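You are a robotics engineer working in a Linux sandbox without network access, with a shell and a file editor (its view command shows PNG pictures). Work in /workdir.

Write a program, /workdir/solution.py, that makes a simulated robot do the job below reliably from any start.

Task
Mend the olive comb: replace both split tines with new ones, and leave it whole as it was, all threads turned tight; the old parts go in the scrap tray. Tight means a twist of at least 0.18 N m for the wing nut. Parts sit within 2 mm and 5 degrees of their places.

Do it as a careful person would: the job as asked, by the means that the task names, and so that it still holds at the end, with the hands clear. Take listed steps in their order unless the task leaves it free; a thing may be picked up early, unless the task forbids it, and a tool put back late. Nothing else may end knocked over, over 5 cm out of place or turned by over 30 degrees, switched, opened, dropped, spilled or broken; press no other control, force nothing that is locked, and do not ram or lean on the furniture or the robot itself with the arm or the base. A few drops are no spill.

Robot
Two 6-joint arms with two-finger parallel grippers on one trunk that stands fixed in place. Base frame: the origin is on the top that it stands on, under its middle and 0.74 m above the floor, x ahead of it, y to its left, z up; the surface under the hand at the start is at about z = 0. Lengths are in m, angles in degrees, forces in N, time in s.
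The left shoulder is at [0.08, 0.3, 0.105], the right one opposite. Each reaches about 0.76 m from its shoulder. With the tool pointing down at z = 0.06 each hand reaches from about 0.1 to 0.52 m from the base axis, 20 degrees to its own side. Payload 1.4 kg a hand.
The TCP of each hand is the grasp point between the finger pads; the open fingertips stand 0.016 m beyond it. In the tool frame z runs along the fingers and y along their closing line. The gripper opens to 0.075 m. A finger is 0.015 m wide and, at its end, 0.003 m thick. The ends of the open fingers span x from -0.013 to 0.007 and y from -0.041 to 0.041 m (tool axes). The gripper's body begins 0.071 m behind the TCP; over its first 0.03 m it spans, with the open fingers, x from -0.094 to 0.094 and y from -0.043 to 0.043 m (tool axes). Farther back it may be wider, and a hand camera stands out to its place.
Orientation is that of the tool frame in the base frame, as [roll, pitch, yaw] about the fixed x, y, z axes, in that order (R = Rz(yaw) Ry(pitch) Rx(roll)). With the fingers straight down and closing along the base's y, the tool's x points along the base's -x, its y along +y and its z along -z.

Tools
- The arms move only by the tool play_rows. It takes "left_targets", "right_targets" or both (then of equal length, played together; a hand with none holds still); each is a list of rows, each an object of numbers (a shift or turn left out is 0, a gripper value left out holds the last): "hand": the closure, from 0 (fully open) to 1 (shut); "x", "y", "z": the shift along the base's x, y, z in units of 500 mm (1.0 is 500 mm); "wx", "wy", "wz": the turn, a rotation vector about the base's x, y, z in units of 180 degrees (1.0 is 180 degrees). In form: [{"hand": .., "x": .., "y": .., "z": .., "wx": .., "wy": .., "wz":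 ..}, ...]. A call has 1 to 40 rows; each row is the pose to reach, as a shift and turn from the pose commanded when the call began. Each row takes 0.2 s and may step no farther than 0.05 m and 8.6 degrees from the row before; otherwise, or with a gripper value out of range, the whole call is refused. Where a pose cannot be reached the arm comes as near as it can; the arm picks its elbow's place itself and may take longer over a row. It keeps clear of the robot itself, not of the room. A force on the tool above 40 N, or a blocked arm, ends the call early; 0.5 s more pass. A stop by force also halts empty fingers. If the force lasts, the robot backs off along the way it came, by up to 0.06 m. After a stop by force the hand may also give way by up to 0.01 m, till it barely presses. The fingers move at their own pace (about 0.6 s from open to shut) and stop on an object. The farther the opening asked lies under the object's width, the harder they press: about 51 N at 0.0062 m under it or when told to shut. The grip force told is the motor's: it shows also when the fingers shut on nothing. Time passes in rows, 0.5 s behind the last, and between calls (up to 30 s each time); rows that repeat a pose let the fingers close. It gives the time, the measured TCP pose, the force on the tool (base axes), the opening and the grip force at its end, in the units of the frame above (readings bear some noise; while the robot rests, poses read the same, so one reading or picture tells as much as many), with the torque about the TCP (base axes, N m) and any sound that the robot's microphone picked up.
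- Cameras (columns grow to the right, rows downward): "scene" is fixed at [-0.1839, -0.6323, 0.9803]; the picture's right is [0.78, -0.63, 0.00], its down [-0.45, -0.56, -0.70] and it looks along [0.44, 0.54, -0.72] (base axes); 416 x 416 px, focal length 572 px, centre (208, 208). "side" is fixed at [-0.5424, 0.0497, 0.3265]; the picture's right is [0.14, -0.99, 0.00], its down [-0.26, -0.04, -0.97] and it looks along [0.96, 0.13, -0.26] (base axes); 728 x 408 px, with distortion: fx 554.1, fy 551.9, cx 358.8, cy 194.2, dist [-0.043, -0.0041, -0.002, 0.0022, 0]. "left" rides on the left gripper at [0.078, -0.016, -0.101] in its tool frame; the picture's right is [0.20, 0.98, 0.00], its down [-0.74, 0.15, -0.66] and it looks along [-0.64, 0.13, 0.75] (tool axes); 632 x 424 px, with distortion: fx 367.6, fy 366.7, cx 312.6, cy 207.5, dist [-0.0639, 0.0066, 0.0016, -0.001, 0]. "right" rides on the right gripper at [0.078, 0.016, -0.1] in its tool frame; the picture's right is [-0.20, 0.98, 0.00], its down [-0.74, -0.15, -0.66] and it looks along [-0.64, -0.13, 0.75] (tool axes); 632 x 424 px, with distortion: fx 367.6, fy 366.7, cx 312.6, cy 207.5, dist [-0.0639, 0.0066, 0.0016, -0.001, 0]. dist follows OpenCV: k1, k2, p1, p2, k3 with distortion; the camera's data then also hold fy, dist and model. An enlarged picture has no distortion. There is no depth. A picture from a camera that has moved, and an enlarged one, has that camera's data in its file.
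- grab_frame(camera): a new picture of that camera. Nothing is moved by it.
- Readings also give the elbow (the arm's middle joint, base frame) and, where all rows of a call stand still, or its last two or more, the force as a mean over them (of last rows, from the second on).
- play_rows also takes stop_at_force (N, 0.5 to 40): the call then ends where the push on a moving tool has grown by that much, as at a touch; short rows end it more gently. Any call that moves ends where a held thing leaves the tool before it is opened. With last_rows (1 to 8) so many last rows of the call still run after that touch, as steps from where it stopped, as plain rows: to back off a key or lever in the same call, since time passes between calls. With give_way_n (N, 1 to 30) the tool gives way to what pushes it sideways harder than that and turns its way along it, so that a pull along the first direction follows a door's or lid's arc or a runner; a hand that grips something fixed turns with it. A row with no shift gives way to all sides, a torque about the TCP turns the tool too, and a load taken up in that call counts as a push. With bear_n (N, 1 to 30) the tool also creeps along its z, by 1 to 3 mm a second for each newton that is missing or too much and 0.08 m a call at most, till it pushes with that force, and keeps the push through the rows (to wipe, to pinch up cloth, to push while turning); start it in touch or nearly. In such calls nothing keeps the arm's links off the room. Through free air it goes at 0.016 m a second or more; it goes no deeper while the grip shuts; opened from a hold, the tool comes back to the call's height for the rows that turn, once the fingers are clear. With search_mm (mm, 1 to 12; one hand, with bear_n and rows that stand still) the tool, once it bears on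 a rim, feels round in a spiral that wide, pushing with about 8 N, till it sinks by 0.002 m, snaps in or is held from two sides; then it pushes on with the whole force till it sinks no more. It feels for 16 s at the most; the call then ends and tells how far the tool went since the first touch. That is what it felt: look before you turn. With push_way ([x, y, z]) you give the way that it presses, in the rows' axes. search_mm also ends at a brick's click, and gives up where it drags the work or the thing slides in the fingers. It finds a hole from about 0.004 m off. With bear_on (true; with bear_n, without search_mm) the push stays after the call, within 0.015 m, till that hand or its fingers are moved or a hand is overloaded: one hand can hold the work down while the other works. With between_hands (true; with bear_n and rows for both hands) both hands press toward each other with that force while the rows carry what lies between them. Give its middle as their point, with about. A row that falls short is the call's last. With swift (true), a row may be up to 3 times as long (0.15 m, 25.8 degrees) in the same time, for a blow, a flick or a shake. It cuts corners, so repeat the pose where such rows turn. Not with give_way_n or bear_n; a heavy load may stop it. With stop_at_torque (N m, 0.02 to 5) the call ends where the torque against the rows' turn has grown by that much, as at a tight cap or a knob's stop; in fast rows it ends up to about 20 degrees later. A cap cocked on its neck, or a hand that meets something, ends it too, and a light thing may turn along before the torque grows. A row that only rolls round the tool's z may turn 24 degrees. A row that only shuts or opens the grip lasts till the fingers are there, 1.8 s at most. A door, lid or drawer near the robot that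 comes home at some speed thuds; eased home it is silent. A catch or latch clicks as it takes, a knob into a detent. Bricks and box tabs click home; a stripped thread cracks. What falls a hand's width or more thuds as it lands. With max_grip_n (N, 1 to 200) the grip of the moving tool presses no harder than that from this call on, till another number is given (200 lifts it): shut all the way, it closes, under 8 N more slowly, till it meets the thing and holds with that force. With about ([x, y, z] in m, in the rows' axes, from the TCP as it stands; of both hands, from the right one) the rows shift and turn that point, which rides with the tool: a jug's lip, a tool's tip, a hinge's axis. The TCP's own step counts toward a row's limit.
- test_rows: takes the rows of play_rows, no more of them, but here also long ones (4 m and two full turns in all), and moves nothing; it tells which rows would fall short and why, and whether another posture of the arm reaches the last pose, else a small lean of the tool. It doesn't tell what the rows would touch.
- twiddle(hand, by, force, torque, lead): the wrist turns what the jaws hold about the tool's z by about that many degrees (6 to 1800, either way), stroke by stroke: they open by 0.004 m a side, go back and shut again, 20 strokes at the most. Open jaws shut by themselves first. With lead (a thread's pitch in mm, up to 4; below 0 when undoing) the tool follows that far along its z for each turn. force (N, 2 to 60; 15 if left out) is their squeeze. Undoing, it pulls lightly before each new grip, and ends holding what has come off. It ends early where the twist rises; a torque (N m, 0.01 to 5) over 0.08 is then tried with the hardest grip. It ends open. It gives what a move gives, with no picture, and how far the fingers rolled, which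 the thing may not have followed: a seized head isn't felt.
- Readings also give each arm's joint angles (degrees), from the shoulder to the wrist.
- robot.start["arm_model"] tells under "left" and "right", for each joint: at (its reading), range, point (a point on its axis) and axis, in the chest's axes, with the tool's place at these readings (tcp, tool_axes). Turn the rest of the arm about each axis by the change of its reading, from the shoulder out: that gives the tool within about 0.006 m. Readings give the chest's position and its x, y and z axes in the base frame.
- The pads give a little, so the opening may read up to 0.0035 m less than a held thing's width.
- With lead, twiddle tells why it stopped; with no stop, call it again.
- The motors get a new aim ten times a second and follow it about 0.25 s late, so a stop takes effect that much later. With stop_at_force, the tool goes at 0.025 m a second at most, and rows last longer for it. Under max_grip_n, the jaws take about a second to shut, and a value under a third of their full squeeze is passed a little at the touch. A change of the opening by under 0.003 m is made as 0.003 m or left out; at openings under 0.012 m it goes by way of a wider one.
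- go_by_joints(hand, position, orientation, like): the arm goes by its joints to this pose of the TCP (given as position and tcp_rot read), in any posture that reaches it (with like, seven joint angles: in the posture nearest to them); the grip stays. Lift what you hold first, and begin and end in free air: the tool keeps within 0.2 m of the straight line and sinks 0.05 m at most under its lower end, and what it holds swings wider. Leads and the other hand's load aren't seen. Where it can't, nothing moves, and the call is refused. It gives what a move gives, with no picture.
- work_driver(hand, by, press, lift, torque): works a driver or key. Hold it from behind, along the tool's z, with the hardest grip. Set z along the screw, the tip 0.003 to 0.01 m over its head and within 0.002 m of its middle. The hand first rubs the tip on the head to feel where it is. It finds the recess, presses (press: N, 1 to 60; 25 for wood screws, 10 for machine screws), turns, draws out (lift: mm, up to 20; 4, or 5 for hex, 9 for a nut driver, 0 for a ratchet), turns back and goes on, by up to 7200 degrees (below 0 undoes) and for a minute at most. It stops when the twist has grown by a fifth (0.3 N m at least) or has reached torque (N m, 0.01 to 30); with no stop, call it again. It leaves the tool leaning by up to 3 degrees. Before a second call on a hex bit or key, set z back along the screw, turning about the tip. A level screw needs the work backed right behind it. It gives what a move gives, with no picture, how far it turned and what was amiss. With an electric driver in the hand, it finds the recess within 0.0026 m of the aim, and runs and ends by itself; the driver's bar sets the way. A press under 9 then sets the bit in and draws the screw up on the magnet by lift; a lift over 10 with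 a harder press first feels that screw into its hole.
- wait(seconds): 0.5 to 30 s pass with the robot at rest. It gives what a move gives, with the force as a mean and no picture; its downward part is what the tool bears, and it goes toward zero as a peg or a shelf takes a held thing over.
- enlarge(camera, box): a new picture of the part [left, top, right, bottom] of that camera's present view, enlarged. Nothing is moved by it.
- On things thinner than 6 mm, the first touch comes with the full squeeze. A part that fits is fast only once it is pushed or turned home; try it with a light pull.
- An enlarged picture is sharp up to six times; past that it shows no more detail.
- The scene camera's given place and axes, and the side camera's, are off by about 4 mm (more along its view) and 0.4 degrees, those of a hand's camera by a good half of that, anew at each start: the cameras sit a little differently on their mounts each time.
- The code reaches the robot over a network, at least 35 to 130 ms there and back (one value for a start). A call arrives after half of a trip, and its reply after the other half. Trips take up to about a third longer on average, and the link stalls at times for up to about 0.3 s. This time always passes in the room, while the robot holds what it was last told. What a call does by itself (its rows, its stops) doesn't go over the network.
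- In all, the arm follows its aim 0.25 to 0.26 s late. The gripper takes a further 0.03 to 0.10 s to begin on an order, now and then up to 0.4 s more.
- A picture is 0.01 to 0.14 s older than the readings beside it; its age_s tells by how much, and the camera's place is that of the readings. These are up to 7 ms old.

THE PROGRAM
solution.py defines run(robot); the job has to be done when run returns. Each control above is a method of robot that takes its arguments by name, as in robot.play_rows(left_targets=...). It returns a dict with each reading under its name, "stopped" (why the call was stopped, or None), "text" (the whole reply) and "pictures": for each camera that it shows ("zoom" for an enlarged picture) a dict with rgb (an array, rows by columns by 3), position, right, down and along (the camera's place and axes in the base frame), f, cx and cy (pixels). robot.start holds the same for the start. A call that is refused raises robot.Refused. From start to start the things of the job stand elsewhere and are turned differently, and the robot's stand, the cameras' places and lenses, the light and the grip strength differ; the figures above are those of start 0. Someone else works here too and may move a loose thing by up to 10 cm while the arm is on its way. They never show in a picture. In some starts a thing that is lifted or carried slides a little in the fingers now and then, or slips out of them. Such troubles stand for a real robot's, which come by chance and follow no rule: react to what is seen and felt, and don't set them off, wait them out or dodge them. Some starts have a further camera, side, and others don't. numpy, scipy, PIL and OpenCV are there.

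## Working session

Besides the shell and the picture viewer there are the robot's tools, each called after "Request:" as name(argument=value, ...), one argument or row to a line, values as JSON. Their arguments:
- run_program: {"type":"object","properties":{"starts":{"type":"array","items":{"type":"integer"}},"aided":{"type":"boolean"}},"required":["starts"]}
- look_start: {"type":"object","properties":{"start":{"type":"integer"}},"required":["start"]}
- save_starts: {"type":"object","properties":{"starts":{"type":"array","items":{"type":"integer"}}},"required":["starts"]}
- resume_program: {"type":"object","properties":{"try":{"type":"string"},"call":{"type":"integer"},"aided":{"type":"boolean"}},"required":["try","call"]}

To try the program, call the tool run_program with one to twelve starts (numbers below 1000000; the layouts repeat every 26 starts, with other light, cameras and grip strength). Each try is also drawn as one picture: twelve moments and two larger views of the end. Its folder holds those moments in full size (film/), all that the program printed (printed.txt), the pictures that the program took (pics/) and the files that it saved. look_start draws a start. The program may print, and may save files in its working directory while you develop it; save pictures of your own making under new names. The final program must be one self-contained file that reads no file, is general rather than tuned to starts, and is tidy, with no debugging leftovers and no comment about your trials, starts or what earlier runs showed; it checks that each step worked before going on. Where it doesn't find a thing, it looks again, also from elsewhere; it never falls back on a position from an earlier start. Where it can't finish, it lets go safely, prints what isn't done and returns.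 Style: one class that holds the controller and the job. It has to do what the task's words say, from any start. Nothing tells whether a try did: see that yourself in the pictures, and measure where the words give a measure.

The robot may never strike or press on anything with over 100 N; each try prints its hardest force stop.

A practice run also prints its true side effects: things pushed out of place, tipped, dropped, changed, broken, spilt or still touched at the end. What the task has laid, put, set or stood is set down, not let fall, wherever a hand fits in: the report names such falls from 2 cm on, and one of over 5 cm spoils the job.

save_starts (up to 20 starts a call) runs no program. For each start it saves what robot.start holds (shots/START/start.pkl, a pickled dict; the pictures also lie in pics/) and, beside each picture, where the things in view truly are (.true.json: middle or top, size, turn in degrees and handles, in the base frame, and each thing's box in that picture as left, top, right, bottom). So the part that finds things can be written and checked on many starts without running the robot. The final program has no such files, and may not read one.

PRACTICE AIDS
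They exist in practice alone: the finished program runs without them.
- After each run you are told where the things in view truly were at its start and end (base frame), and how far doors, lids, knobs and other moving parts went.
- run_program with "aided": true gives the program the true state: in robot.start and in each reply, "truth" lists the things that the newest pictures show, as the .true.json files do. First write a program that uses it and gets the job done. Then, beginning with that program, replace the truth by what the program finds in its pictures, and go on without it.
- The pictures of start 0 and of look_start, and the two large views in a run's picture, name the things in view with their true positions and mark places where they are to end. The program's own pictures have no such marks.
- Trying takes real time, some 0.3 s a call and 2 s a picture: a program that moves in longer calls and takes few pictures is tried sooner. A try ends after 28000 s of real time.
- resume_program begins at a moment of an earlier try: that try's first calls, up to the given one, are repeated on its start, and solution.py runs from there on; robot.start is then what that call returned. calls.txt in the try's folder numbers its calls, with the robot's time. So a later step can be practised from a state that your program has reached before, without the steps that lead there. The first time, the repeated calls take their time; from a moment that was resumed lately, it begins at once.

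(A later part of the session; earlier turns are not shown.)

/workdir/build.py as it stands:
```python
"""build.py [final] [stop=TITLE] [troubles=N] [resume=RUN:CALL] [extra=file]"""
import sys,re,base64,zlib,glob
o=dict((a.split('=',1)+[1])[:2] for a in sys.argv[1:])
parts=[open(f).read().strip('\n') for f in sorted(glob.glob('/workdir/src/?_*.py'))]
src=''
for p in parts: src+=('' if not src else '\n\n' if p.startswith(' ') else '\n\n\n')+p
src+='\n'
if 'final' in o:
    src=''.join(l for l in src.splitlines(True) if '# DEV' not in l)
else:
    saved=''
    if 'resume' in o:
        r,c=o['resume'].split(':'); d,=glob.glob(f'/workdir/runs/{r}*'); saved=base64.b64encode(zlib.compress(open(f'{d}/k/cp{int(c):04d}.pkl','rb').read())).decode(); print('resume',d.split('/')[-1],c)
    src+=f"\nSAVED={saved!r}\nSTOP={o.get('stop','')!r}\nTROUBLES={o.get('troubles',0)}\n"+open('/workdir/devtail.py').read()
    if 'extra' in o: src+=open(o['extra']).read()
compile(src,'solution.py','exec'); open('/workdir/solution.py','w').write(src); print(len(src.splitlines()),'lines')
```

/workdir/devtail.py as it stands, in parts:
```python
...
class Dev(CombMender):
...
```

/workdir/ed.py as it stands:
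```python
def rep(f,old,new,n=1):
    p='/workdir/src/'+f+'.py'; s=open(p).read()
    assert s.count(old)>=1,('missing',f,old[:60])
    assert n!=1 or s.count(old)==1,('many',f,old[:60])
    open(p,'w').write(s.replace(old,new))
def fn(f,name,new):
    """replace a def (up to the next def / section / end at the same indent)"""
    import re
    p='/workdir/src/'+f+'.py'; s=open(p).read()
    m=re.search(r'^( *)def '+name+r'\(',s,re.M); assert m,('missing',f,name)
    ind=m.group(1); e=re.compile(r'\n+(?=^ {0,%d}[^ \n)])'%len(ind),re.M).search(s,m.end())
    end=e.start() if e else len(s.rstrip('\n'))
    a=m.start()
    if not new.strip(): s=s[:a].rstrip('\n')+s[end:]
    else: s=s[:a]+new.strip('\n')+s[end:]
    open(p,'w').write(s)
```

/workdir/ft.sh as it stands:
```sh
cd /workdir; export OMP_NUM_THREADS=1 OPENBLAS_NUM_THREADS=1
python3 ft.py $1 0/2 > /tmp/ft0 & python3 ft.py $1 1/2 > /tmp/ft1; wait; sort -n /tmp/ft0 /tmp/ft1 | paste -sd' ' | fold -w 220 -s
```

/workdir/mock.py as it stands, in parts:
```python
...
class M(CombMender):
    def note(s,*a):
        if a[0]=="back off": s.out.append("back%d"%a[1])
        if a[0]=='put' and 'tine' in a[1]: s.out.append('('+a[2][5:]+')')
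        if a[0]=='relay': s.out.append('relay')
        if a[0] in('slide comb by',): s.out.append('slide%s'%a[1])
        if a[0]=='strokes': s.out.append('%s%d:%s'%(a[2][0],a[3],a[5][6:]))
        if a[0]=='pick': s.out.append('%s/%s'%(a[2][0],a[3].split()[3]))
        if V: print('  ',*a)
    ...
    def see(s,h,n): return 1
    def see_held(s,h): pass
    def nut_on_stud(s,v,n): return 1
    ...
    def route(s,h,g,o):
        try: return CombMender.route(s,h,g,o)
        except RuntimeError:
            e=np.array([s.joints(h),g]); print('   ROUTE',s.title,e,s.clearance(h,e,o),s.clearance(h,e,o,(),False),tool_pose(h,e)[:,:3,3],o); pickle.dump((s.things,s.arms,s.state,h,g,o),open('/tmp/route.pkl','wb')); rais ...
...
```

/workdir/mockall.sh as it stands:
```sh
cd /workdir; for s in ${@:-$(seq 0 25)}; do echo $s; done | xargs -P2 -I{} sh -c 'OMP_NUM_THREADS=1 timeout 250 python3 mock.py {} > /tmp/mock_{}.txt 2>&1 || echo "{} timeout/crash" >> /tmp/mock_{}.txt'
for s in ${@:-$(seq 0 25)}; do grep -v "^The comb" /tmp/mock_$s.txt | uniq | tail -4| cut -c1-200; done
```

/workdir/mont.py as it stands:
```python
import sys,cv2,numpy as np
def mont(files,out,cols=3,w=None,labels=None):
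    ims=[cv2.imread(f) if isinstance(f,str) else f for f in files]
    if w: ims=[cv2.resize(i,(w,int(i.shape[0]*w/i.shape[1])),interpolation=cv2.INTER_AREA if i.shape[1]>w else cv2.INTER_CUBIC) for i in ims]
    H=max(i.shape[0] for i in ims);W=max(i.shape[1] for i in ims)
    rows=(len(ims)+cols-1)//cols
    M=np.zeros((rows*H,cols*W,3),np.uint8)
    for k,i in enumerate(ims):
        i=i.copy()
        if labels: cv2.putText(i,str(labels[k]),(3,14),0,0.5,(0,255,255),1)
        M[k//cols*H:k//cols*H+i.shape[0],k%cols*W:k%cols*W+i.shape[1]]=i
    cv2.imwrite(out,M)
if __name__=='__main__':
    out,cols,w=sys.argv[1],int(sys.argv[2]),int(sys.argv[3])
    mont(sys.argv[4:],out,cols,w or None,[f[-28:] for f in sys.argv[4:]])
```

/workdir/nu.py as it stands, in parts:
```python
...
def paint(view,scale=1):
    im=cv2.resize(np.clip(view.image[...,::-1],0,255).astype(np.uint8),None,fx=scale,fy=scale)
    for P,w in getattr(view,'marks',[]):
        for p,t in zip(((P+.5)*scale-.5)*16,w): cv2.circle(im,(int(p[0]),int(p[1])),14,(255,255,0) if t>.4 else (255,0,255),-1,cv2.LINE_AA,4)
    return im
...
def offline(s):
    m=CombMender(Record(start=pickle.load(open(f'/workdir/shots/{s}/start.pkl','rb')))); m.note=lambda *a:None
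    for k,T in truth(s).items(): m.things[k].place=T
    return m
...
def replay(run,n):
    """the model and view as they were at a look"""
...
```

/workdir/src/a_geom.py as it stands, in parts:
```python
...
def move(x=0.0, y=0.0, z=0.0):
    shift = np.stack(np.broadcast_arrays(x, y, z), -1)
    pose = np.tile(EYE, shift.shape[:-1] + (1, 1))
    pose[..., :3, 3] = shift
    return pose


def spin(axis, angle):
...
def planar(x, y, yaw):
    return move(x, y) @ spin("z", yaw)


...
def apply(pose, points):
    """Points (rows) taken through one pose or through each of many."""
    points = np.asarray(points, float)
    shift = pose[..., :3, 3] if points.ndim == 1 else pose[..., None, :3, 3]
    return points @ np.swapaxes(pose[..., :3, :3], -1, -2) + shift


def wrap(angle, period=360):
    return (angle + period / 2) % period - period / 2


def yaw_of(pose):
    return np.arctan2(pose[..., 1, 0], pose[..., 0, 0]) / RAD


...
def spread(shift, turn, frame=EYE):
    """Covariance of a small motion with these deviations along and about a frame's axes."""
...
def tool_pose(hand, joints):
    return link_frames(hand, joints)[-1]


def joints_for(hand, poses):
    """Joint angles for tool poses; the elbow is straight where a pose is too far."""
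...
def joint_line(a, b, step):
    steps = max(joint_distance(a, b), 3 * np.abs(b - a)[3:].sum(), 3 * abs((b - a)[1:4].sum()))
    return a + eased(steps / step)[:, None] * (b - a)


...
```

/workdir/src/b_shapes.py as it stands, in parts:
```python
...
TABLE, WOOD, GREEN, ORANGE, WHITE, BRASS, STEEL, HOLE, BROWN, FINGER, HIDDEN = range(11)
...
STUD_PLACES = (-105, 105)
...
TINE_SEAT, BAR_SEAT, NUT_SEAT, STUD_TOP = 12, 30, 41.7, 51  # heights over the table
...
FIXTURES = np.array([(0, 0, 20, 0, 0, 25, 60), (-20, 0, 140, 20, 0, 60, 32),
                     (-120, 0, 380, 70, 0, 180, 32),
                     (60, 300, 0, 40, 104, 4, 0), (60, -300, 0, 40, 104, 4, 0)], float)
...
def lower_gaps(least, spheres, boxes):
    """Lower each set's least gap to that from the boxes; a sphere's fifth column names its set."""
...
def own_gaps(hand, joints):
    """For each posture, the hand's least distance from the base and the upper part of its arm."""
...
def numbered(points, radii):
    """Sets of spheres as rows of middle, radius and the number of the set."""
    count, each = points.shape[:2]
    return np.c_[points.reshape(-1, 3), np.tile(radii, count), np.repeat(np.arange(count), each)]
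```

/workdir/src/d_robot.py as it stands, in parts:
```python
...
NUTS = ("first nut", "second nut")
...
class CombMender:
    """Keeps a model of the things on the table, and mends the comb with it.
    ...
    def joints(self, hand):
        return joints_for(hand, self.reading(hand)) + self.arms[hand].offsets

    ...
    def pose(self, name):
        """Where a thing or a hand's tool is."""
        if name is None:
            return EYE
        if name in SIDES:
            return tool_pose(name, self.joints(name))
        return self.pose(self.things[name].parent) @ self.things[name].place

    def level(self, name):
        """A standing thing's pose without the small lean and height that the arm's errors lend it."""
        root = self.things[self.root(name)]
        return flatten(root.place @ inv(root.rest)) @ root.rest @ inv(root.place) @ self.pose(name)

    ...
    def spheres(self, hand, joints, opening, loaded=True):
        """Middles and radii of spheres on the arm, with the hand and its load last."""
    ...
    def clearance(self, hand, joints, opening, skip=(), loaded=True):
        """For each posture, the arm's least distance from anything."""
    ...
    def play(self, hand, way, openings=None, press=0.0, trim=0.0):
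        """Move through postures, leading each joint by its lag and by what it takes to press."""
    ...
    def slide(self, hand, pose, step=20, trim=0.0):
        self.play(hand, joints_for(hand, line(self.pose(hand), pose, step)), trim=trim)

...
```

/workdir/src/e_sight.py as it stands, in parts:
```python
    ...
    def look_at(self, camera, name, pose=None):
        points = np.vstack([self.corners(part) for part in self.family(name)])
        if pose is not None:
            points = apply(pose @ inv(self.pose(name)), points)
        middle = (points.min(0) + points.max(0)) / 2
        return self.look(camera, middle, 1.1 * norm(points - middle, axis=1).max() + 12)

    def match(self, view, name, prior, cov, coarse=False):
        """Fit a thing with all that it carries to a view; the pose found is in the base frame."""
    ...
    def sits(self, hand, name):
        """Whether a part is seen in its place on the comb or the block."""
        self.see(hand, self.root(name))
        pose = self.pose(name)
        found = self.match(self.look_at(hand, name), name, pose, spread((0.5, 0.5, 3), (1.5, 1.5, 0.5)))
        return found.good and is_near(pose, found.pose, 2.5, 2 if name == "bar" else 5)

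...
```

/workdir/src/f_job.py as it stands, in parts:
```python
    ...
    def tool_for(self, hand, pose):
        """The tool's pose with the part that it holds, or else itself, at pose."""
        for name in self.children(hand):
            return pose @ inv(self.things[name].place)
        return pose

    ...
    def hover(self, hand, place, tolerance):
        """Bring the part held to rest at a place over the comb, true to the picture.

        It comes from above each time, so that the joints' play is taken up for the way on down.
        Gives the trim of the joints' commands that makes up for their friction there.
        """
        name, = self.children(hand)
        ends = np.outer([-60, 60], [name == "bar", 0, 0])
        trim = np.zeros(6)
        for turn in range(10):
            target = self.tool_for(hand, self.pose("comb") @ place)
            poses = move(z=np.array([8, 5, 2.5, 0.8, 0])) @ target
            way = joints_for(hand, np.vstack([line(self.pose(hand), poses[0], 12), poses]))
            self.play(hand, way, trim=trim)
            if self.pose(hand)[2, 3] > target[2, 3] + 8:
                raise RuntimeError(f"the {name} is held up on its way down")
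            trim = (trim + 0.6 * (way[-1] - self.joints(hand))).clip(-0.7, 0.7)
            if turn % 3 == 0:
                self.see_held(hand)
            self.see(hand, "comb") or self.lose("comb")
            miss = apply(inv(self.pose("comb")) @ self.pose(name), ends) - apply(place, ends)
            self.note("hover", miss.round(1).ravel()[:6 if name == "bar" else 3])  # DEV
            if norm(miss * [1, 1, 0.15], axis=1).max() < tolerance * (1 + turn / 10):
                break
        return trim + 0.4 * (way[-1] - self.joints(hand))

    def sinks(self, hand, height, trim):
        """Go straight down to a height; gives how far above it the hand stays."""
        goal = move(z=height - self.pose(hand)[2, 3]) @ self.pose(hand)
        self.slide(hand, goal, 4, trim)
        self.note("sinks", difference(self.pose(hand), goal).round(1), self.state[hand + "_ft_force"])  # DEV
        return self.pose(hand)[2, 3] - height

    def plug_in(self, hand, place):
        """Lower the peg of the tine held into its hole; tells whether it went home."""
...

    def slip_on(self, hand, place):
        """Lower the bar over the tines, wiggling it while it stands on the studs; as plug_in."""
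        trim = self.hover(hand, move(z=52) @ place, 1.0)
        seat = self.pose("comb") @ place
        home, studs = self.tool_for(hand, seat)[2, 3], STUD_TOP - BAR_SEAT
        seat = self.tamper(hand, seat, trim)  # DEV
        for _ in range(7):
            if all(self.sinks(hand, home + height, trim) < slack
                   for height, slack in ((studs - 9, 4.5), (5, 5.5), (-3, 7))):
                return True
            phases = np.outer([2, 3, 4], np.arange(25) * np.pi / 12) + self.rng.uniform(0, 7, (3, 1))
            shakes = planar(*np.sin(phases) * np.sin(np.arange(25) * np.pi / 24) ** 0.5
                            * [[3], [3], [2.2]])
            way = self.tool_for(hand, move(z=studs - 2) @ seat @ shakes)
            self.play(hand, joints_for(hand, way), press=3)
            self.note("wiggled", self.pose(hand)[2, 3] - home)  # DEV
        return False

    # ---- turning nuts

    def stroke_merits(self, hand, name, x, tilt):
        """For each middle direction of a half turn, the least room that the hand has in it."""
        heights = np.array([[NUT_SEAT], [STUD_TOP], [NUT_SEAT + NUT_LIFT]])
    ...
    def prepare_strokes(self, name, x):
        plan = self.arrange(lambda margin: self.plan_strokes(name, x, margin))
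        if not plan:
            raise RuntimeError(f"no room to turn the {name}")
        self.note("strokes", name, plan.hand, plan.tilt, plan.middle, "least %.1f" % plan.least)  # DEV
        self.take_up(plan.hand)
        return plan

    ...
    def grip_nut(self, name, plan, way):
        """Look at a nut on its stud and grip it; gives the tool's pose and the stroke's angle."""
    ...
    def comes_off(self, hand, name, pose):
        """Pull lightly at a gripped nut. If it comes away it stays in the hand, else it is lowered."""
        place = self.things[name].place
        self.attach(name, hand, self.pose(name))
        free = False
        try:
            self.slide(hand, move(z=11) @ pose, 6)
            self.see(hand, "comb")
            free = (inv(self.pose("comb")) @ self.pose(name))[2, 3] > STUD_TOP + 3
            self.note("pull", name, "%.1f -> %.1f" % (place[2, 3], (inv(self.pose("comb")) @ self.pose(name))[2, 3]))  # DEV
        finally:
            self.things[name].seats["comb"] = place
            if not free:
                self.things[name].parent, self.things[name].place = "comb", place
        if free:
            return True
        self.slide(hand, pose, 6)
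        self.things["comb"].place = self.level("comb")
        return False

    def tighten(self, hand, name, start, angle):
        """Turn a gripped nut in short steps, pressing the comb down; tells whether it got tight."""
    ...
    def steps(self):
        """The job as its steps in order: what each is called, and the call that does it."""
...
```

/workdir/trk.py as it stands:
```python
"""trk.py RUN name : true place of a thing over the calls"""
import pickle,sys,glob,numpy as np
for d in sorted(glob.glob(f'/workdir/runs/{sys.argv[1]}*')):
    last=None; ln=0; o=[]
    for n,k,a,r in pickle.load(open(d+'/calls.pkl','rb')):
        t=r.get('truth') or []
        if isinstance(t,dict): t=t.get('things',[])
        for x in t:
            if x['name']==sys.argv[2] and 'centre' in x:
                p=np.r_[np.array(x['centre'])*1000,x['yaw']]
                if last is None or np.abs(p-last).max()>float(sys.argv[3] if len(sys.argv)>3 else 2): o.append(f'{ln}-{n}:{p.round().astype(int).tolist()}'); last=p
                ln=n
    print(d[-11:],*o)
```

```bash
cd /workdir && grep -E "hover|sinks|wiggled|RESULT|TROUBLE|TEXT|comb q|back" runs/031_start4/log.txt | cut -c1-130 | sed -e 's/  */ /g' | head -130
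```

```text
393 538 match left comb q 0.84 n 26 [ 0. 0.8 -0. 0. -0. -0. ] False
395 542 match left comb q 0.80 n 496 [ 0.6 1.7 1.9 0.5 -0.1 -0.2] False
401 548 match left comb q 0.77 n 180 [-1. -0. 1.8 0.2 0.1 0.1] False
401 548 hover [ 0.6 -1.4 -1.9 0.6 -1.4 -1.9]
403 551 match left comb q 0.75 n 171 [-0.7 -0.5 0.7 0.2 0.2 0.1] False
403 551 hover [0.2 0.9 0.8 0.2 0.9 0.5]
404 554 sinks [ 0.1 -0.3 -2.1 -0.2 -0.1 0. ] [0.7, -0.3, 0.8]
405 555 sinks [ 0.4 -0. -1.1 -0.2 -0.1 0. ] [-0.5, 0.9, -0.2]
406 557 sinks [ 0. -0.4 -3.2 0.1 0.2 -0. ] [0.4, 0.0, 2.7]
407 557 RESULT None True [ 0.7 -0.3 0.5 -0.2 -0.3 -0. ]
411 560 match left comb q 0.84 n 27 [ 0. -0.1 0. -0. -0. -0.1] False
413 563 match left comb q 0.79 n 563 [ 1.4 0.5 4. 0.5 -0. -0.5] False
419 569 match left comb q 0.77 n 167 [-0.9 -1.6 0.6 0.2 0.1 0. ] False
419 569 hover [ 0.6 -0.9 1. 0.6 -0.4 1. ]
421 571 match left comb q 0.78 n 173 [-0.3 0.3 0.6 0.2 0.1 0.2] False
421 571 hover [ 0.6 -0.4 -0.9 0.6 -0.9 -0.9]
423 575 sinks [-1.4 0.1 -8.9 0.2 0.5 0.4] [0.8, -1.8, 9.1]
424 581 wiggled 8.303435723769027
425 582 sinks [-0.1 -0.4 1.2 -0.1 -0.1 -0.1] [-1.1, -0.6, -1.5]
426 583 sinks [-0.7 0.5 -1.8 0.2 0.2 0.1] [1.3, -0.9, 0.5]
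427 584 sinks [ 0.1 0.1 -3.4 0.2 0.1 -0. ] [-1.6, 1.2, 0.7]
428 584 RESULT (2.5, 0, 0) True [ 3.1 2. 0.6 1.1 -0.2 0. ]
432 588 match left comb q 0.84 n 26 [-0. -2.5 0. -0.1 -0. -0. ] False
434 591 match left comb q 0.78 n 578 [-1.5 -1.4 4.8 0.4 0.1 -0.1] False
440 597 match left comb q 0.75 n 156 [-1. -0.3 0.6 0.3 0. 0.2] False
440 597 hover [ 0.4 -1. 1.9 0.4 -0.9 3.1]
442 599 match left comb q 0.78 n 196 [ 0. -0.1 0.8 0.3 0. 0.1] False
442 599 hover [-0.6 -0.1 -5.2 -0.6 0.1 -4.6]
444 603 sinks [ 0.6 1. -8.6 0.2 0.8 -0. ] [1.1, -1.9, 3.4]
445 609 wiggled 10.315631176178087
446 610 sinks [ 0.1 -0.3 -0.1 -0. -0.2 0.2] [-1.1, 0.6, -4.1]
447 611 sinks [-0.2 1.2 -2.6 0.3 0.4 0.4] [2.9, -2.0, 0.0]
448 612 sinks [ 0.8 0.2 -3.3 0.1 0.2 0.1] [-0.7, 1.7, 0.3]
449 612 RESULT (0, 2.5, 0) True [ 0.4 5.3 0.5 0.6 -0.5 -0.9]
453 616 match left comb q 0.84 n 27 [ 0. -3.1 0. -0.1 -0. -0.3] False
455 619 match left comb q 0.78 n 529 [ 0.3 -1.4 2.8 0.6 -0.3 -0.5] False
461 625 match left comb q 0.77 n 181 [-1.9 -2.4 0.6 0.2 0.1 -0.1] False
461 625 hover [-0.6 1.3 -1.8 -0.6 0.6 -1.5]
463 627 match left comb q 0.78 n 181 [ 1.1 -1.2 0.6 0.2 0.2 -0.2] False
463 627 hover [-0.3 0.8 -1.3 -0.3 0.5 -1.7]
465 631 sinks [-0.3 -0.6 -9. 0. 0.3 -0. ] [2.6, -1.0, 7.3]
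466 637 wiggled 18.267806746177456
467 638 sinks [-0.4 -0. -6.3 -0.1 0.1 0.2] [0.4, -1.3, 2.8]
468 644 wiggled 7.760871235371752
469 645 sinks [ 0.1 -0.3 -0.5 -0.1 -0.2 0. ] [-0.7, 0.6, -1.9]
470 646 sinks [-1.2 0.3 -3.2 0.3 0.3 -0.2] [0.0, -0.2, -0.1]
471 647 sinks [-0.9 -0.2 -5.7 -0.3 -0.2 0. ] [0.5, -1.4, 4.4]
472 647 RESULT (0, 0, 2) True [ 1.6 2. 3. 1.4 -2.3 2.3]
476 650 match left comb q 0.84 n 27 [-0. -2.1 0. -0.1 0. 2. ] False
478 654 match left comb q 0.78 n 632 [-0.7 -1.7 4.2 0.6 0.1 1.7] False
484 661 match left comb q 0.75 n 165 [ 0. -1.6 0.5 0.3 0.1 0. ] False
484 661 hover [ 0.6 -0.6 0.6 0.7 -0.1 1.5]
486 665 sinks [ 0.5 -0.4 -8.9 0.2 0.3 0.2] [2.8, -1.8, 7.8]
487 670 wiggled 20.909997980027313
488 672 sinks [-1.2 -1.4 -8.6 0.1 0.1 -0.2] [2.3, -1.8, 6.4]
489 677 wiggled 20.889111785945957
490 679 sinks [-0.5 -0.5 -8.8 0.1 0.2 -0.1] [1.9, -1.4, 5.9]
491 684 wiggled 20.329558733579105
492 686 sinks [-1.1 -0.9 -7.7 0.2 0.1 -0.2] [2.4, -1.7, 5.5]
493 691 wiggled 8.716861124037607
494 692 sinks [-1. -0.6 -1.2 0.1 -0.2 0. ] [3.1, -3.0, -0.6]
495 694 sinks [-0.9 0.6 -2.5 0.2 0.3 0.2] [0.0, 0.0, -0.1]
496 695 sinks [ 0. 0.4 -3.4 -0. 0. -0. ] [0.1, 0.1, 2.0]
497 695 RESULT (-2, 2, -1) True [-0.3 3.8 0.4 1. -0.2 -1.4]
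501 699 match left comb q 0.84 n 29 [ 0. -3.5 0. -0.1 -0. -1.3] False
503 702 match left comb q 0.76 n 551 [ 1.6 -2.6 3.1 0.6 -0.2 -1.7] False
509 707 match left comb q 0.76 n 165 [-1.7 -1.6 0.6 0.1 0. 0.1] False
509 707 hover [ 0.9 -0.5 1. 0.9 -0.3 1.1]
511 710 match left comb q 0.76 n 169 [-0.2 0.2 0.3 0.1 0.1 0. ] False
511 710 hover [ 0. 0.6 0.3 0. 1. -0.2]
513 713 sinks [-0.1 1. -9. 0.4 0.3 -0.5] [1.0, -0.7, 8.0]
514 719 wiggled 8.55226876415891
515 720 sinks [ 1. -0.4 3.3 -0.2 -0.2 -0.1] [0.4, -0.6, -2.1]
516 721 sinks [-0.1 0.3 -0.9 0.2 0.1 -0.2] [0.5, -0.6, 0.5]
517 722 sinks [-0.3 0.1 -3.6 0.3 0.2 -0.1] [0.5, -0.7, 3.2]
518 722 RESULT (-3, -2, 1.5) True [-0.8 2.1 0.7 1.5 -0.2 1.9]
522 725 match left comb q 0.84 n 27 [-0. -2.3 0. -0.1 0. 1.4] False
524 728 match left comb q 0.79 n 405 [ 3.1 0.8 1.6 0.5 -0.4 1.6] False
530 734 match left comb q 0.75 n 176 [-2.3 -2.2 0.4 0.3 0.1 0.3] False
530 734 hover [ 1.6 1.5 -0.9 1.6 1.8 -1.4]
532 736 match left comb q 0.78 n 190 [ 0.3 -0.6 0.7 0.3 0.2 -0.1] False
532 736 hover [-1.6 -0.2 -4.5 -1.6 0.1 -3.5]
534 739 match left comb q 0.74 n 165 [ 0.8 -0.7 0.5 0.3 0.1 -0.1] False
534 739 hover [1.2 0.1 0.6 1.2 0. 0.4]
537 741 match left comb q 0.76 n 166 [-0.9 1.1 0.4 0.3 0.1 0.2] False
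537 741 hover [ 0.8 -0.3 0.4 0.8 -0.3 0.4]
539 745 sinks [ 0.3 -2. -8.8 0.4 -0. -0.1] [1.7, -1.9, 7.9]
540 751 wiggled 15.789474286612133
541 752 sinks [-0.2 -0.2 -3.9 0. 0.1 -0. ] [0.2, -1.7, 2.3]
542 753 sinks [ 0. 0.4 -7.3 0.3 0.3 -0. ] [-0.5, -0.1, 3.4]
543 759 wiggled 10.030403138537608
544 760 sinks [ 1.5 -0.6 1.4 -0.2 -0.3 -0.1] [0.4, 0.5, -2.2]
545 761 sinks [ 0.3 0.9 -2.2 0.3 0.1 -0. ] [0.7, -0.6, -0.4]
546 762 sinks [-0.2 0.2 -8.4 0. 0.1 -0. ] [1.7, -0.9, 6.0]
547 768 wiggled 10.253646555982968
548 769 sinks [ 0.2 -1. 1. -0.1 -0.2 -0.2] [-0.7, 0.0, -2.6]
549 770 sinks [-1.3 0.5 -1.7 0.4 0.3 -0.1] [1.6, -1.3, 1.8]
550 771 sinks [ 0.2 -0. -7.8 0.2 -0. -0.1] [0.8, -1.2, 4.9]
551 777 wiggled 10.238629225074746
552 778 sinks [ 0.5 -1.1 1.2 -0.1 -0.2 -0.2] [4.0, -3.3, -0.5]
553 779 sinks [-0.1 0.5 -0.9 0.3 0.2 -0. ] [-0.6, 0.5, 0.5]
554 780 sinks [-0.6 0.2 -7.5 0.1 0.1 -0. ] [0.4, -1.3, 4.5]
555 786 wiggled 10.845136386539494
556 787 sinks [-0.1 -1.2 1. 0.1 -0.3 -0.1] [-1.0, 0.9, -2.6]
557 788 sinks [-0.3 -0. -2.9 0.2 -0. 0.1] [-0.7, -0.1, 0.4]
558 790 sinks [ 0. 0.3 -6.9 0.4 -0.1 -0.1] [2.1, -2.3, 4.0]
559 790 RESULT (0, -2, -2) True [ 4.6 1.6 4.2 1.7 -3.5 -2. ]
563 793 match left comb q 0.84 n 30 [ 0. -1.8 0. -0.1 -0. -1.9] False
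565 796 match left comb q 0.78 n 523 [-3.2 -0.3 2.6 0.3 -0.2 -2.2] False
571 802 match left comb q 0.75 n 161 [-1.7 -1.9 -0.2 0.1 0.2 0.1] False
571 802 hover [0.9 1.8 1.7 0.9 1.6 1.3]
573 804 match left comb q 0.80 n 175 [ 0.1 0.1 0.2 0.1 0.2 -0. ] False
573 804 hover [-0.2 0.2 -1.6 -0.2 -0.1 -1.6]
574 807 sinks [ 0.1 1. -2.4 0.1 0.2 0.1] [0.4, 0.5, 0.4]
575 809 sinks [ 1.2 -0.1 -1.9 -0. 0. 0.1] [-0.1, 0.5, 0.5]
576 810 sinks [-0.3 -0.6 -3. 0.1 0.1 -0. ] [2.1, -1.6, 3.2]
577 810 RESULT None True [ 0.1 0.9 0.5 -0.4 0. 0. ]
```

```bash
cd /workdir && python3 - <<'E'
from ed import *
fn('f_job','slip_on','''
    def slip_on(self, hand, place):
        """Lower the bar over the tines, wiggling it while it stands on the studs; as plug_in."""
        trim = self.hover(hand, move(z=52) @ place, 1.2)
        seat = self.pose("comb") @ place
        home, studs = self.tool_for(hand, seat)[2, 3], STUD_TOP - BAR_SEAT
        beats = np.arange(25) * np.pi / 12
        for _ in range(8):
            if self.sinks(hand, home + studs - 9, trim) < 4.5 and self.sinks(hand, home + 5, trim) < 6:
                self.sinks(hand, home - 3, trim)
                self.see_held(hand)
                ends = apply(inv(seat) @ self.pose("bar"), np.outer(STUD_PLACES, [1, 0, 0]))
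                self.note("ends", ends[:, 2])  # DEV
                if ends[:, 2].max() < studs - 6:
                    return True
            waves = np.sin(np.outer([2, 3, 4], beats) + self.rng.uniform(0, 7, (3, 1)))
            shakes = planar(*waves * np.abs(np.sin(beats / 2)) ** 0.5 * [[3], [3], [2.2]])
            way = self.tool_for(hand, move(z=studs - 2) @ seat @ shakes)
            self.play(hand, joints_for(hand, way), press=3)
            self.note("wiggled", self.pose(hand)[2, 3] - home)  # DEV
        return False
''')
rep('e_sight','2.5, 2 if name == "bar" else 5)','2.5, 5)')
E
cat > t8.py <<'E'
from nu import *
m=offline(11)
m.things,m.arms,m.state,h,g,o=pickle.load(open('/tmp/route.pkl','rb')); m.leaflet_doubt=8
L=joint_line(m.joints(h),g,50); p,r=m.spheres(h,L,o)
f=np.full(len(L),30.); lower_gaps(f,numbered(p[:,3:],r[3:]),FIXTURES)
print(np.c_[tool_pose(h,L)[:,:3,3],m.clearance(h,L,o),f,own_gaps(h,L),m.clearance(h,L,o,['leaflet'])].round(0)); print(m.pose('left')[:3,3])
E
python3 t8.py; grep -E "^(9[0-9]|10[0-9]) " runs/028_start32/log.txt | cut -c1-170
```

```text
[[ 123. -129.  121.   30.   30.   30.   30.]
 [ 117. -119.  119.   20.   20.   30.   20.]
 [ 111. -107.  116.   -1.   -1.   30.   -1.]
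 [ 105.  -92.  112.  -16.  -16.   30.  -16.]
 [ 101.  -77.  109.  -41.  -41.   30.  -41.]
 [  99.  -59.  105.  -67.  -67.   30.  -67.]
 [  98.  -41.  101.  -63.  -63.   30.  -63.]
 [  99.  -21.   97.  -51.  -51.   30.  -51.]
 [ 102.   -0.   94.  -34.  -34.   30.  -34.]
 [ 108.   21.   91.  -11.  -11.   30.  -11.]
 [ 116.   42.   89.   15.   15.   30.   15.]
 [ 127.   63.   87.   24.   30.   30.   24.]
 [ 141.   84.   86.   16.   30.   30.   16.]
 [ 157.  103.   86.   10.   30.   30.   10.]
 [ 176.  120.   87.   26.   30.   30.   26.]
 [ 187.  127.   88.   30.   30.   30.   30.]]
[249.09 461.2  175.02]
90 136 closed on first nut 16.0
92 142 match right comb q 0.69 n 383 [ 0.7 -0.5  0.8  0.1  0.4 -0.2] False
92 142 match right first nut q 0.75 n 92 [ 0.   0.1  0.1 -0.  -0.  -1. ] False
92 142 height 48.47 seen 48.53
95 145 closed on first nut 16.0
98 150 match right comb q 0.40 n 415 [-1.5 -2.3  2.8  0.1  1.3  1.3] False
98 150 match right comb q 0.40 n 431 [-3.6 -0.9  1.  -1.3  0.8  1.9] True
99 150 spot right comb 0.20 [291. -24. 129.]
99 150 spot right comb 0.16 [346. -31. -12.]
99 150 spot right comb 0.16 [275.  -6. -50.]
99 150 TROUBLE RuntimeError: the comb is not where it was ['insist', 'lay_aside', 'undo', 'comes_off', 'see', 'lose']
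102 155 spot scene comb 0.43 [344. -46. -16.]
103 155 match scene comb q 0.77 n 628 [-2.4 -1.   0.  -0.2  0.  -0.3] False
103 155 spot scene comb 0.30 [343. -46. 164.]
103 155 spot scene comb 0.21 [414. -63. -16.]
103 155 strokes first nut right 18 -126.0 least 3.4
105 160 match right comb q 0.69 n 434 [ 3.5  5.2  2.1 -0.  -0.1  0. ] False
105 160 match right first nut q 0.76 n 76 [-0.   0.  -0.1  0.   0.  -2.1] False
105 160 height 49.12 seen 48.99
107 161 match right comb q 0.68 n 404 [ 1.  -0.3  1.3 -0.   0.2 -0.3] False
107 161 match right first nut q 0.73 n 91 [-0.   0.1 -0.1 -0.   0.   0.7] False
107 161 height 49.08 seen 48.95
```

```bash
cd /workdir && grep -B2 -h " pull " runs/028_*/log.txt | grep -v "^--" | grep -v closed | cut -c1-100 | sed -e 's/  */ /g' | paste -sd' ' | sed -e 's/match //g; s/False//g' | fold -w 230 | head -24; cat > t1.py <<'E'
from nu import *
m,v=replay('028_start32',98); m.note=print
p=m.level('comb')
for c in (spread((4,4,4),(3,2,3)),):
    f=m.match(v,'comb',p,c); f=m.match(v,'comb',p,c,True)
f=m.match(v,'comb',p@move(238)@spin('y',1.8)@move(-238),spread(4,(4,1,3)));f=m.match(v,'comb',p@move(238)@spin('y',1.8)@move(-238),spread(4,(4,1,3)),True)
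print(m.things['first nut'].seats['comb'][:3,3]); cv2.imwrite('v/a.png',paint(v))
E
python3 t1.py
```

```text
76 128 left comb q 0.74 n 442 [ 1. -4. 4.4 -1.1 0.7 1.1]  76 128 pull first nut 48.9 -> 47.6 85 141 left comb q 0.75 n 418 [ 1. -0.9 1.8 -0.2 0.1 0.1]  85 141 pull first nut 49.5 -> 56.6 179 294 right comb q 0.72 n 600 [ 4.1 0.4 2
.6 -0.2 -1.4 0.2]  179 294 pull second nut 49.0 -> 48.8 190 307 right comb q 0.70 n 614 [-0. -1.3 0.3 -0.4 -0.2 0.3]  190 307 pull second nut 49.6 -> 56.3 349 487 sinks 8 [ 0.4 -0.1 -2.6 0. 0.1 0.1] [0.8, -1.1, 5.0] 352 492 left c
omb q 0.69 n 187 [ 0.8 -2.4 4.8 -0.4 0.6 0.8]  352 492 pull first nut 48.9 -> 50.7 427 619 sinks 8 [ 0.6 -0.4 -0.9 0.2 -0.1 -0.1] [1.2, -2.2, 3.1] 430 624 right comb q 0.73 n 605 [ 6. 0.9 3. 0. -1.5 0. ]  430 624 pull second nut 4
8.9 -> 48.9 88 142 left comb q 0.63 n 545 [-0. -2.7 4.2 -1.2 0.9 1.7]  88 142 left comb q 0.63 n 545 [-0. -2.7 4.2 -1.2 0.9 1.7] True 88 142 pull first nut 49.2 -> 49.2 98 155 left comb q 0.64 n 551 [ 0.2 -2. 3.8 -1.4 1.1 1.2]  98
 155 pull first nut 49.9 -> 50.0 110 170 left comb q 0.67 n 572 [ 3. 0.7 0.6 -0.5 0.3 0.2]  110 170 pull first nut 50.5 -> 60.8 180 300 left comb q 0.68 n 557 [ 0.2 -2.9 1.2 -0.7 0.4 0.6]  180 300 pull second nut 48.9 -> 58.8 116 
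172 right comb q 0.71 n 414 [-0.6 0. 2.4 0.1 0.3 0.5]  116 172 pull first nut 49.7 -> 57.2 200 317 right comb q 0.70 n 776 [-1. -0.3 1.3 0.2 0.3 -0.1]  200 317 pull second nut 49.1 -> 63.6 382 514 sinks 8 [-0.4 0.4 -2. 0.1 -0. 0.3
] [0.6, 0.7, 4.4] 385 519 right comb q 0.71 n 475 [-0. -1.5 3.3 0.3 0.5 2.4]  385 519 pull first nut 48.9 -> 52.3 479 663 sinks 8 [-0.4 0.1 1.4 -0.3 0.3 0.1] [3.8, 2.5, 2.4] 482 668 right comb q 0.69 n 600 [ 4.2 -2.5 4.7 -0.2 -1.4
 -0.8]  482 668 pull second nut 48.9 -> 48.8 86 135 left comb q 0.68 n 528 [-0.5 -1.6 2.5 -0.6 0.8 1.6]  86 135 pull first nut 48.7 -> 47.8 95 148 left comb q 0.68 n 525 [-1.2 -1.7 3.1 -0.6 0.9 1.7]  95 148 pull first nut 49.4 -> 
48.6 107 163 left comb q 0.70 n 551 [ 1.4 0.7 -0.5 -0.1 -0. 0.5]  107 163 pull first nut 50.0 -> 60.7 178 295 left comb q 0.74 n 266 [ 1.5 -1.4 3.3 -0.4 -1. -1. ]  178 295 pull second nut 49.1 -> 50.8 188 308 left comb q 0.73 n 27
7 [ 1.5 -0.5 -0.3 -0.3 -0.1 -0.3]  188 308 pull second nut 49.7 -> 60.0 342 478 sinks 8 [-0.1 0.6 -2.4 -0. 0.2 0.1] [-0.4, 1.1, 2.1] 345 482 left comb q 0.79 n 566 [-0.1 -1. 3. -0.4 -0.2 -0.4]  345 482 pull first nut 48.9 -> 49.1 
408 599 sinks 8 [-0.1 -0.2 -3.6 -0. -0.3 0. ] [-1.1, -1.2, 6.7] 411 604 left comb q 0.76 n 304 [-1.2 0.5 3.3 -1.2 -0.5 -1.3]  411 604 pull second nut 48.9 -> 49.9 98 184 left comb q 0.76 n 591 [-1.4 -1. -2.3 -0.2 0.6 -0.5]  98 184
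 pull first nut 49.0 -> 56.3 183 320 left comb q 0.77 n 657 [ 1.9 1.5 0.7 1.4 -0.7 0.4]  183 320 pull second nut 48.6 -> 49.9 195 335 left comb q 0.78 n 684 [-0.7 -0.9 -3.6 0.4 0.6 -0.1]  195 335 pull second nut 49.2 -> 59.8 409 5
60 sinks 8 [ 1.1 -0.1 -2.3 -0. -0.1 -0. ] [0.2, -2.1, 4.3] 412 565 left comb q 0.80 n 474 [-4.2 3. 0.2 0.6 1.5 -1.1]  412 565 pull first nut 48.9 -> 49.0 475 684 sinks 8 [-0.6 0.5 -1.7 -0.1 0. 0. ] [2.3, -1.8, 4.6] 478 689 left co
mb q 0.75 n 683 [-0.2 3.3 0.3 1. -0.2 -0.4]  478 689 pull second nut 48.9 -> 47.5 76 126 right comb q 0.77 n 459 [-3. -3.3 5.4 -0.4 0.9 0.9]  76 126 pull first nut 48.7 -> 48.3 87 140 right comb q 0.75 n 456 [-2.4 -3.8 6.6 -0.5 1.
2 1.1]  87 140 pull first nut 49.4 -> 48.3 96 152 right comb q 0.79 n 440 [-0. -0.6 2.2 0.3 0.1 -0. ]  96 152 pull first nut 50.1 -> 57.2 165 276 right comb q 0.77 n 678 [-0.2 -2.4 6.6 -0.1 -1. 0.5]  165 276 pull second nut 48.8 -
> 48.0 177 291 right comb q 0.76 n 702 [-0.4 -2.4 5.1 -0.1 -0.5 0.3]  177 291 pull second nut 49.5 -> 57.0 377 502 sinks 8 [-0.8 0.1 -3.8 -0.2 0.1 0.1] [-0.3, -0.3, 4.5] 380 507 right comb q 0.78 n 433 [-2.1 -3.1 4.6 -0.3 0.5 1.5]
  380 507 pull first nut 48.9 -> 49.6 453 635 sinks 8 [-0.1 0.3 -2.4 -0. 0.1 -0.1] [2.8, 1.3, 3.4] 456 640 right comb q 0.78 n 630 [ 2.9 -1.9 7.3 -1.5 -1.4 -1.1]  456 640 pull second nut 48.9 -> 48.8 89 142 left comb q 0.65 n 448 
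[ 1.1 -3.3 2.1 -1.2 0.1 1.8]  89 142 pull first nut 49.0 -> 48.5 98 156 left comb q 0.66 n 434 [ 1. -0.9 -1.7 -1.3 -0.3 0.7]  98 156 pull first nut 49.6 -> 57.5 163 281 left comb q 0.69 n 223 [ 0.7 -1.8 1.6 -0.3 -0.5 0.1]  163 281
 pull second nut 49.0 -> 50.4 173 294 left comb q 0.70 n 258 [ 1. -2.5 -2.5 -0.6 0.1 0.2]  173 294 pull second nut 49.6 -> 58.1
match right comb q 0.71 n 428 [-1.7 -2.7  7.6 -0.4  1.7  1.2] False
match right comb q 0.71 n 428 [-1.7 -2.7  7.6 -0.4  1.7  1.2] True
match right comb q 0.71 n 427 [-1.8 -2.8  0.2 -0.5 -0.1  1.2] False
match right comb q 0.71 n 429 [-1.8 -2.8  0.2 -0.5 -0.1  1.2] True
[-105.     0.    41.7]
```

View /workdir/v/a.png

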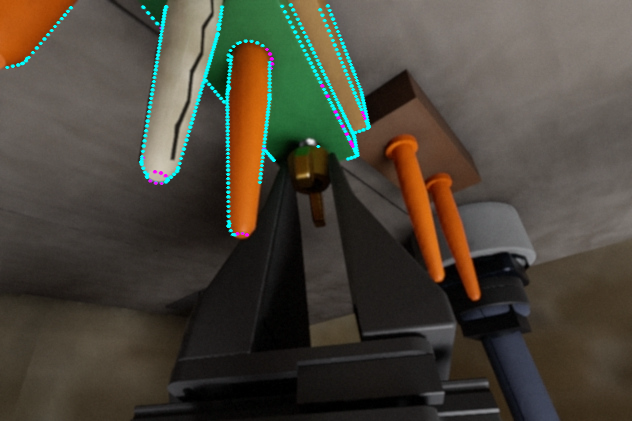

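```bash
cd /workdir && python3 - <<'E'
from ed import *
rep('f_job','''            self.see(hand, "comb")
            free = (inv(self.pose("comb")) @ self.pose(name))[2, 3] > STUD_TOP + 3
            self.note("pull", name, "%.1f -> %.1f" % (place[2, 3], (inv(self.pose("comb")) @ self.pose(name))[2, 3]))  # DEV
''','''            comb = self.match(self.look_at(hand, "comb"), "comb", self.level("comb"),
                              spread((4, 4, 5), (1.5, 1.5, 3)), True)
            free = comb.good and (inv(comb.pose) @ self.pose(name))[2, 3] > STUD_TOP + 3
            self.note("pull", name, "%.1f -> %.1f" % (place[2, 3], (inv(comb.pose) @ self.pose(name))[2, 3]))  # DEV
''')
rep('f_job','''        if free:
            return True
        self.slide(hand, pose, 6)
        self.things["comb"].place = self.level("comb")
        return False
''','''        if not free:
            self.slide(hand, pose, 6)
        return free
''')
E
cat > x2.py <<'E'

def steps_(s):
    yield from CombMender.steps(s)
    for name in NUTS: yield "recheck " + name, recheck, s, name
def recheck(s, name):
    plan = s.prepare_strokes(name, s.things[name].place[0, 3])
    start, angle = s.grip_nut(name, plan, -1); a = yaw_of(s.things[name].place)
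    t = s.tighten(plan.hand, name, start, angle)
    s.nut_on_stud(s.see(plan.hand, "comb"), name); s.nut_on_stud(s.see(plan.hand, "comb"), name)
    s.note("RECHECK", name, t, "moved %.1f" % wrap(yaw_of(s.things[name].place) - a, 180))
Dev.steps = steps_
E
python3 build.py troubles=8 extra=x2.py; (time bash mockall.sh 0 2 3 8 9 10 12 13 15 17 18 19 20 22 23 24 25) 2>&1 | cut -c1-170
```

```text
2099 lines
0 Pr[ 339 -253] l6:6.4 l18:3.4 l/1 l/0 (80) l/0 (68) l/5 l/3 l/1 l6:6.4 l/0 l6:6.4 l18:3.4 l/0 l18:3.4 l6:6.4 sim 653 cpu 12
2 Pr[ 273 -302] l18:3.4 r18:0.9 l/2 r/0 (80) r/0 (66) l/1 l/3 l/2 l18:3.4 l/0 l18:3.4 r18:0.9 r/0 r18:0.9 l18:3.4 sim 656 cpu 10
3 back2 l6:4.5 l18:3.2 l/1 l/0 (72) l/0 (78) l/1 l/1 l/1 l6:4.5 l/0 l6:4.5 l18:3.2 l/0 l18:3.2 l6:4.5 sim 652 cpu 10
8 back2 slide[-18.   3.   6.] l6:2.1 l18:3.2 l/1 l/0 (76) l/2 (72) l/5 l/3 l/1 l6:2.1 l/0 l6:2.1 l18:3.2 l/0 l18:3.2 l6:2.1 sim 660 cpu 12
9 Pr[ 273 -302] l6:5.9 l18:2.7 l/1 l/0 (69) l/0 (76) l/5 l/3 l/1 l6:5.9 l/0 l6:5.9 l18:2.7 l/0 l18:2.7 l6:5.9 sim 652 cpu 10
10 back2 slide[-31.   4.   9.] l6:2.6 l18:2.9 l/1 l/2 (71) l/0 (65) l/5 l/3 l/1 l6:2.6 l/0 l6:2.6 l18:2.9 l/0 l18:2.9 l6:2.6 sim 658 cpu 16
12 Pr[ 273 -302] slide[-36. -10.  10.] l6:3.5 l18:2.9 l/1 l/0 (74) l/0 (80) l/5 l/3 l/1 l6:3.5 l/0 l6:3.5 l18:2.9 l/0 l18:2.9 l6:3.5 sim 673 cpu 14
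13 Pr[ 260 -375] l18:3.4 l18:3.2 l/0 l/0 (77) l/0 (77) l/5 l/3 l/0 l18:3.4 l/0 l18:3.4 l18:3.2 l/0 l18:3.2 l18:3.4 sim 649 cpu 11
15 back3 r18:3.2 r6:3.8 r/0 r/0 (77) r/0 (71) r/1 r/1 r/0 r18:3.2 r/0 r18:3.2 r6:3.8 r/0 r6:3.8 r18:3.2 sim 644 cpu 14
17 Pr[ 374 -247] slide[12.  6. -3.] l6:6.3 l18:3.5 l/1 l/0 (78) l/0 (75) l/3 l/1 l/1 l6:6.3 l/0 l6:6.3 l18:3.5 l/0 l18:3.5 l6:6.3 sim 663 cpu 12
18 back5 slide[24. 35. -1.] l18:3.2 l18:3.3 l/0 l/0 (77) l/2 (71) l/3 l/3 l/0 l18:3.2 l/0 l18:3.2 l18:3.3 l/0 l18:3.3 l18:3.2 sim 661 cpu 24
 [ 11.12  -9.11 128.1   67.25 -17.99 -69.6 ]] [ 7.84 15.96] [22.75 30.  ] [[ 232.74   -5.93  130.33]
 [ 256.54 -353.68   82.95]] 10.249999999999998
Trouble: no free way for the right arm
19 back3 r6:2.5 l6:7.6 r/1 r/0 (70) r/0 (71) (70) l/1 l/1 r/1 r6:2.5 r/0 r6:2.5 l6:7.6 l/0 l6:7.6 r6:2.5 sim 685 cpu 22
20 Pr[ 378 -303] l18:3.4 l6:5.5 l/2 r/0 (78) r/0 (76) l/1 l/1 l/2 l18:3.4 l/0 l18:3.4 l6:5.5 l/0 l6:5.5 l18:3.4 sim 653 cpu 24
22 back3 slide[-4. -9.  5.] l6:6.4 l18:3.2 l/1 l/0 (74) l/0 (70) l/5 l/3 l/1 l6:6.4 l/0 l6:6.4 l18:3.2 l/0 l18:3.2 l6:6.4 sim 662 cpu 13
23 Pr[ 195 -465] slide[ 4. -9. -5.] r18:3.0 l6:7.6 r/0 r/0 (70) r/0 (75) l/1 l/1 r/0 r18:3.0 r/0 r18:3.0 l6:7.6 l/0 l6:7.6 r18:3.0 sim 684 cpu 24
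24 Pr[ 270 -338] l18:3.4 l18:3.2 l/0 l/0 (74) l/2 (70) l/3 l/3 l/0 l18:3.4 l/0 l18:3.4 l18:3.2 l/0 l18:3.2 l18:3.4 sim 648 cpu 12
25 Pr[ 270 -338] l6:4.5 l18:3.4 l/1 l/0 (66) l/0 (76) l/5 l/3 l/1 l6:4.5 l/0 l6:4.5 l18:3.4 l/0 l18:3.4 l6:4.5 sim 655 cpu 10

real	2m13.537s
user	4m11.461s
sys	0m5.658s
```

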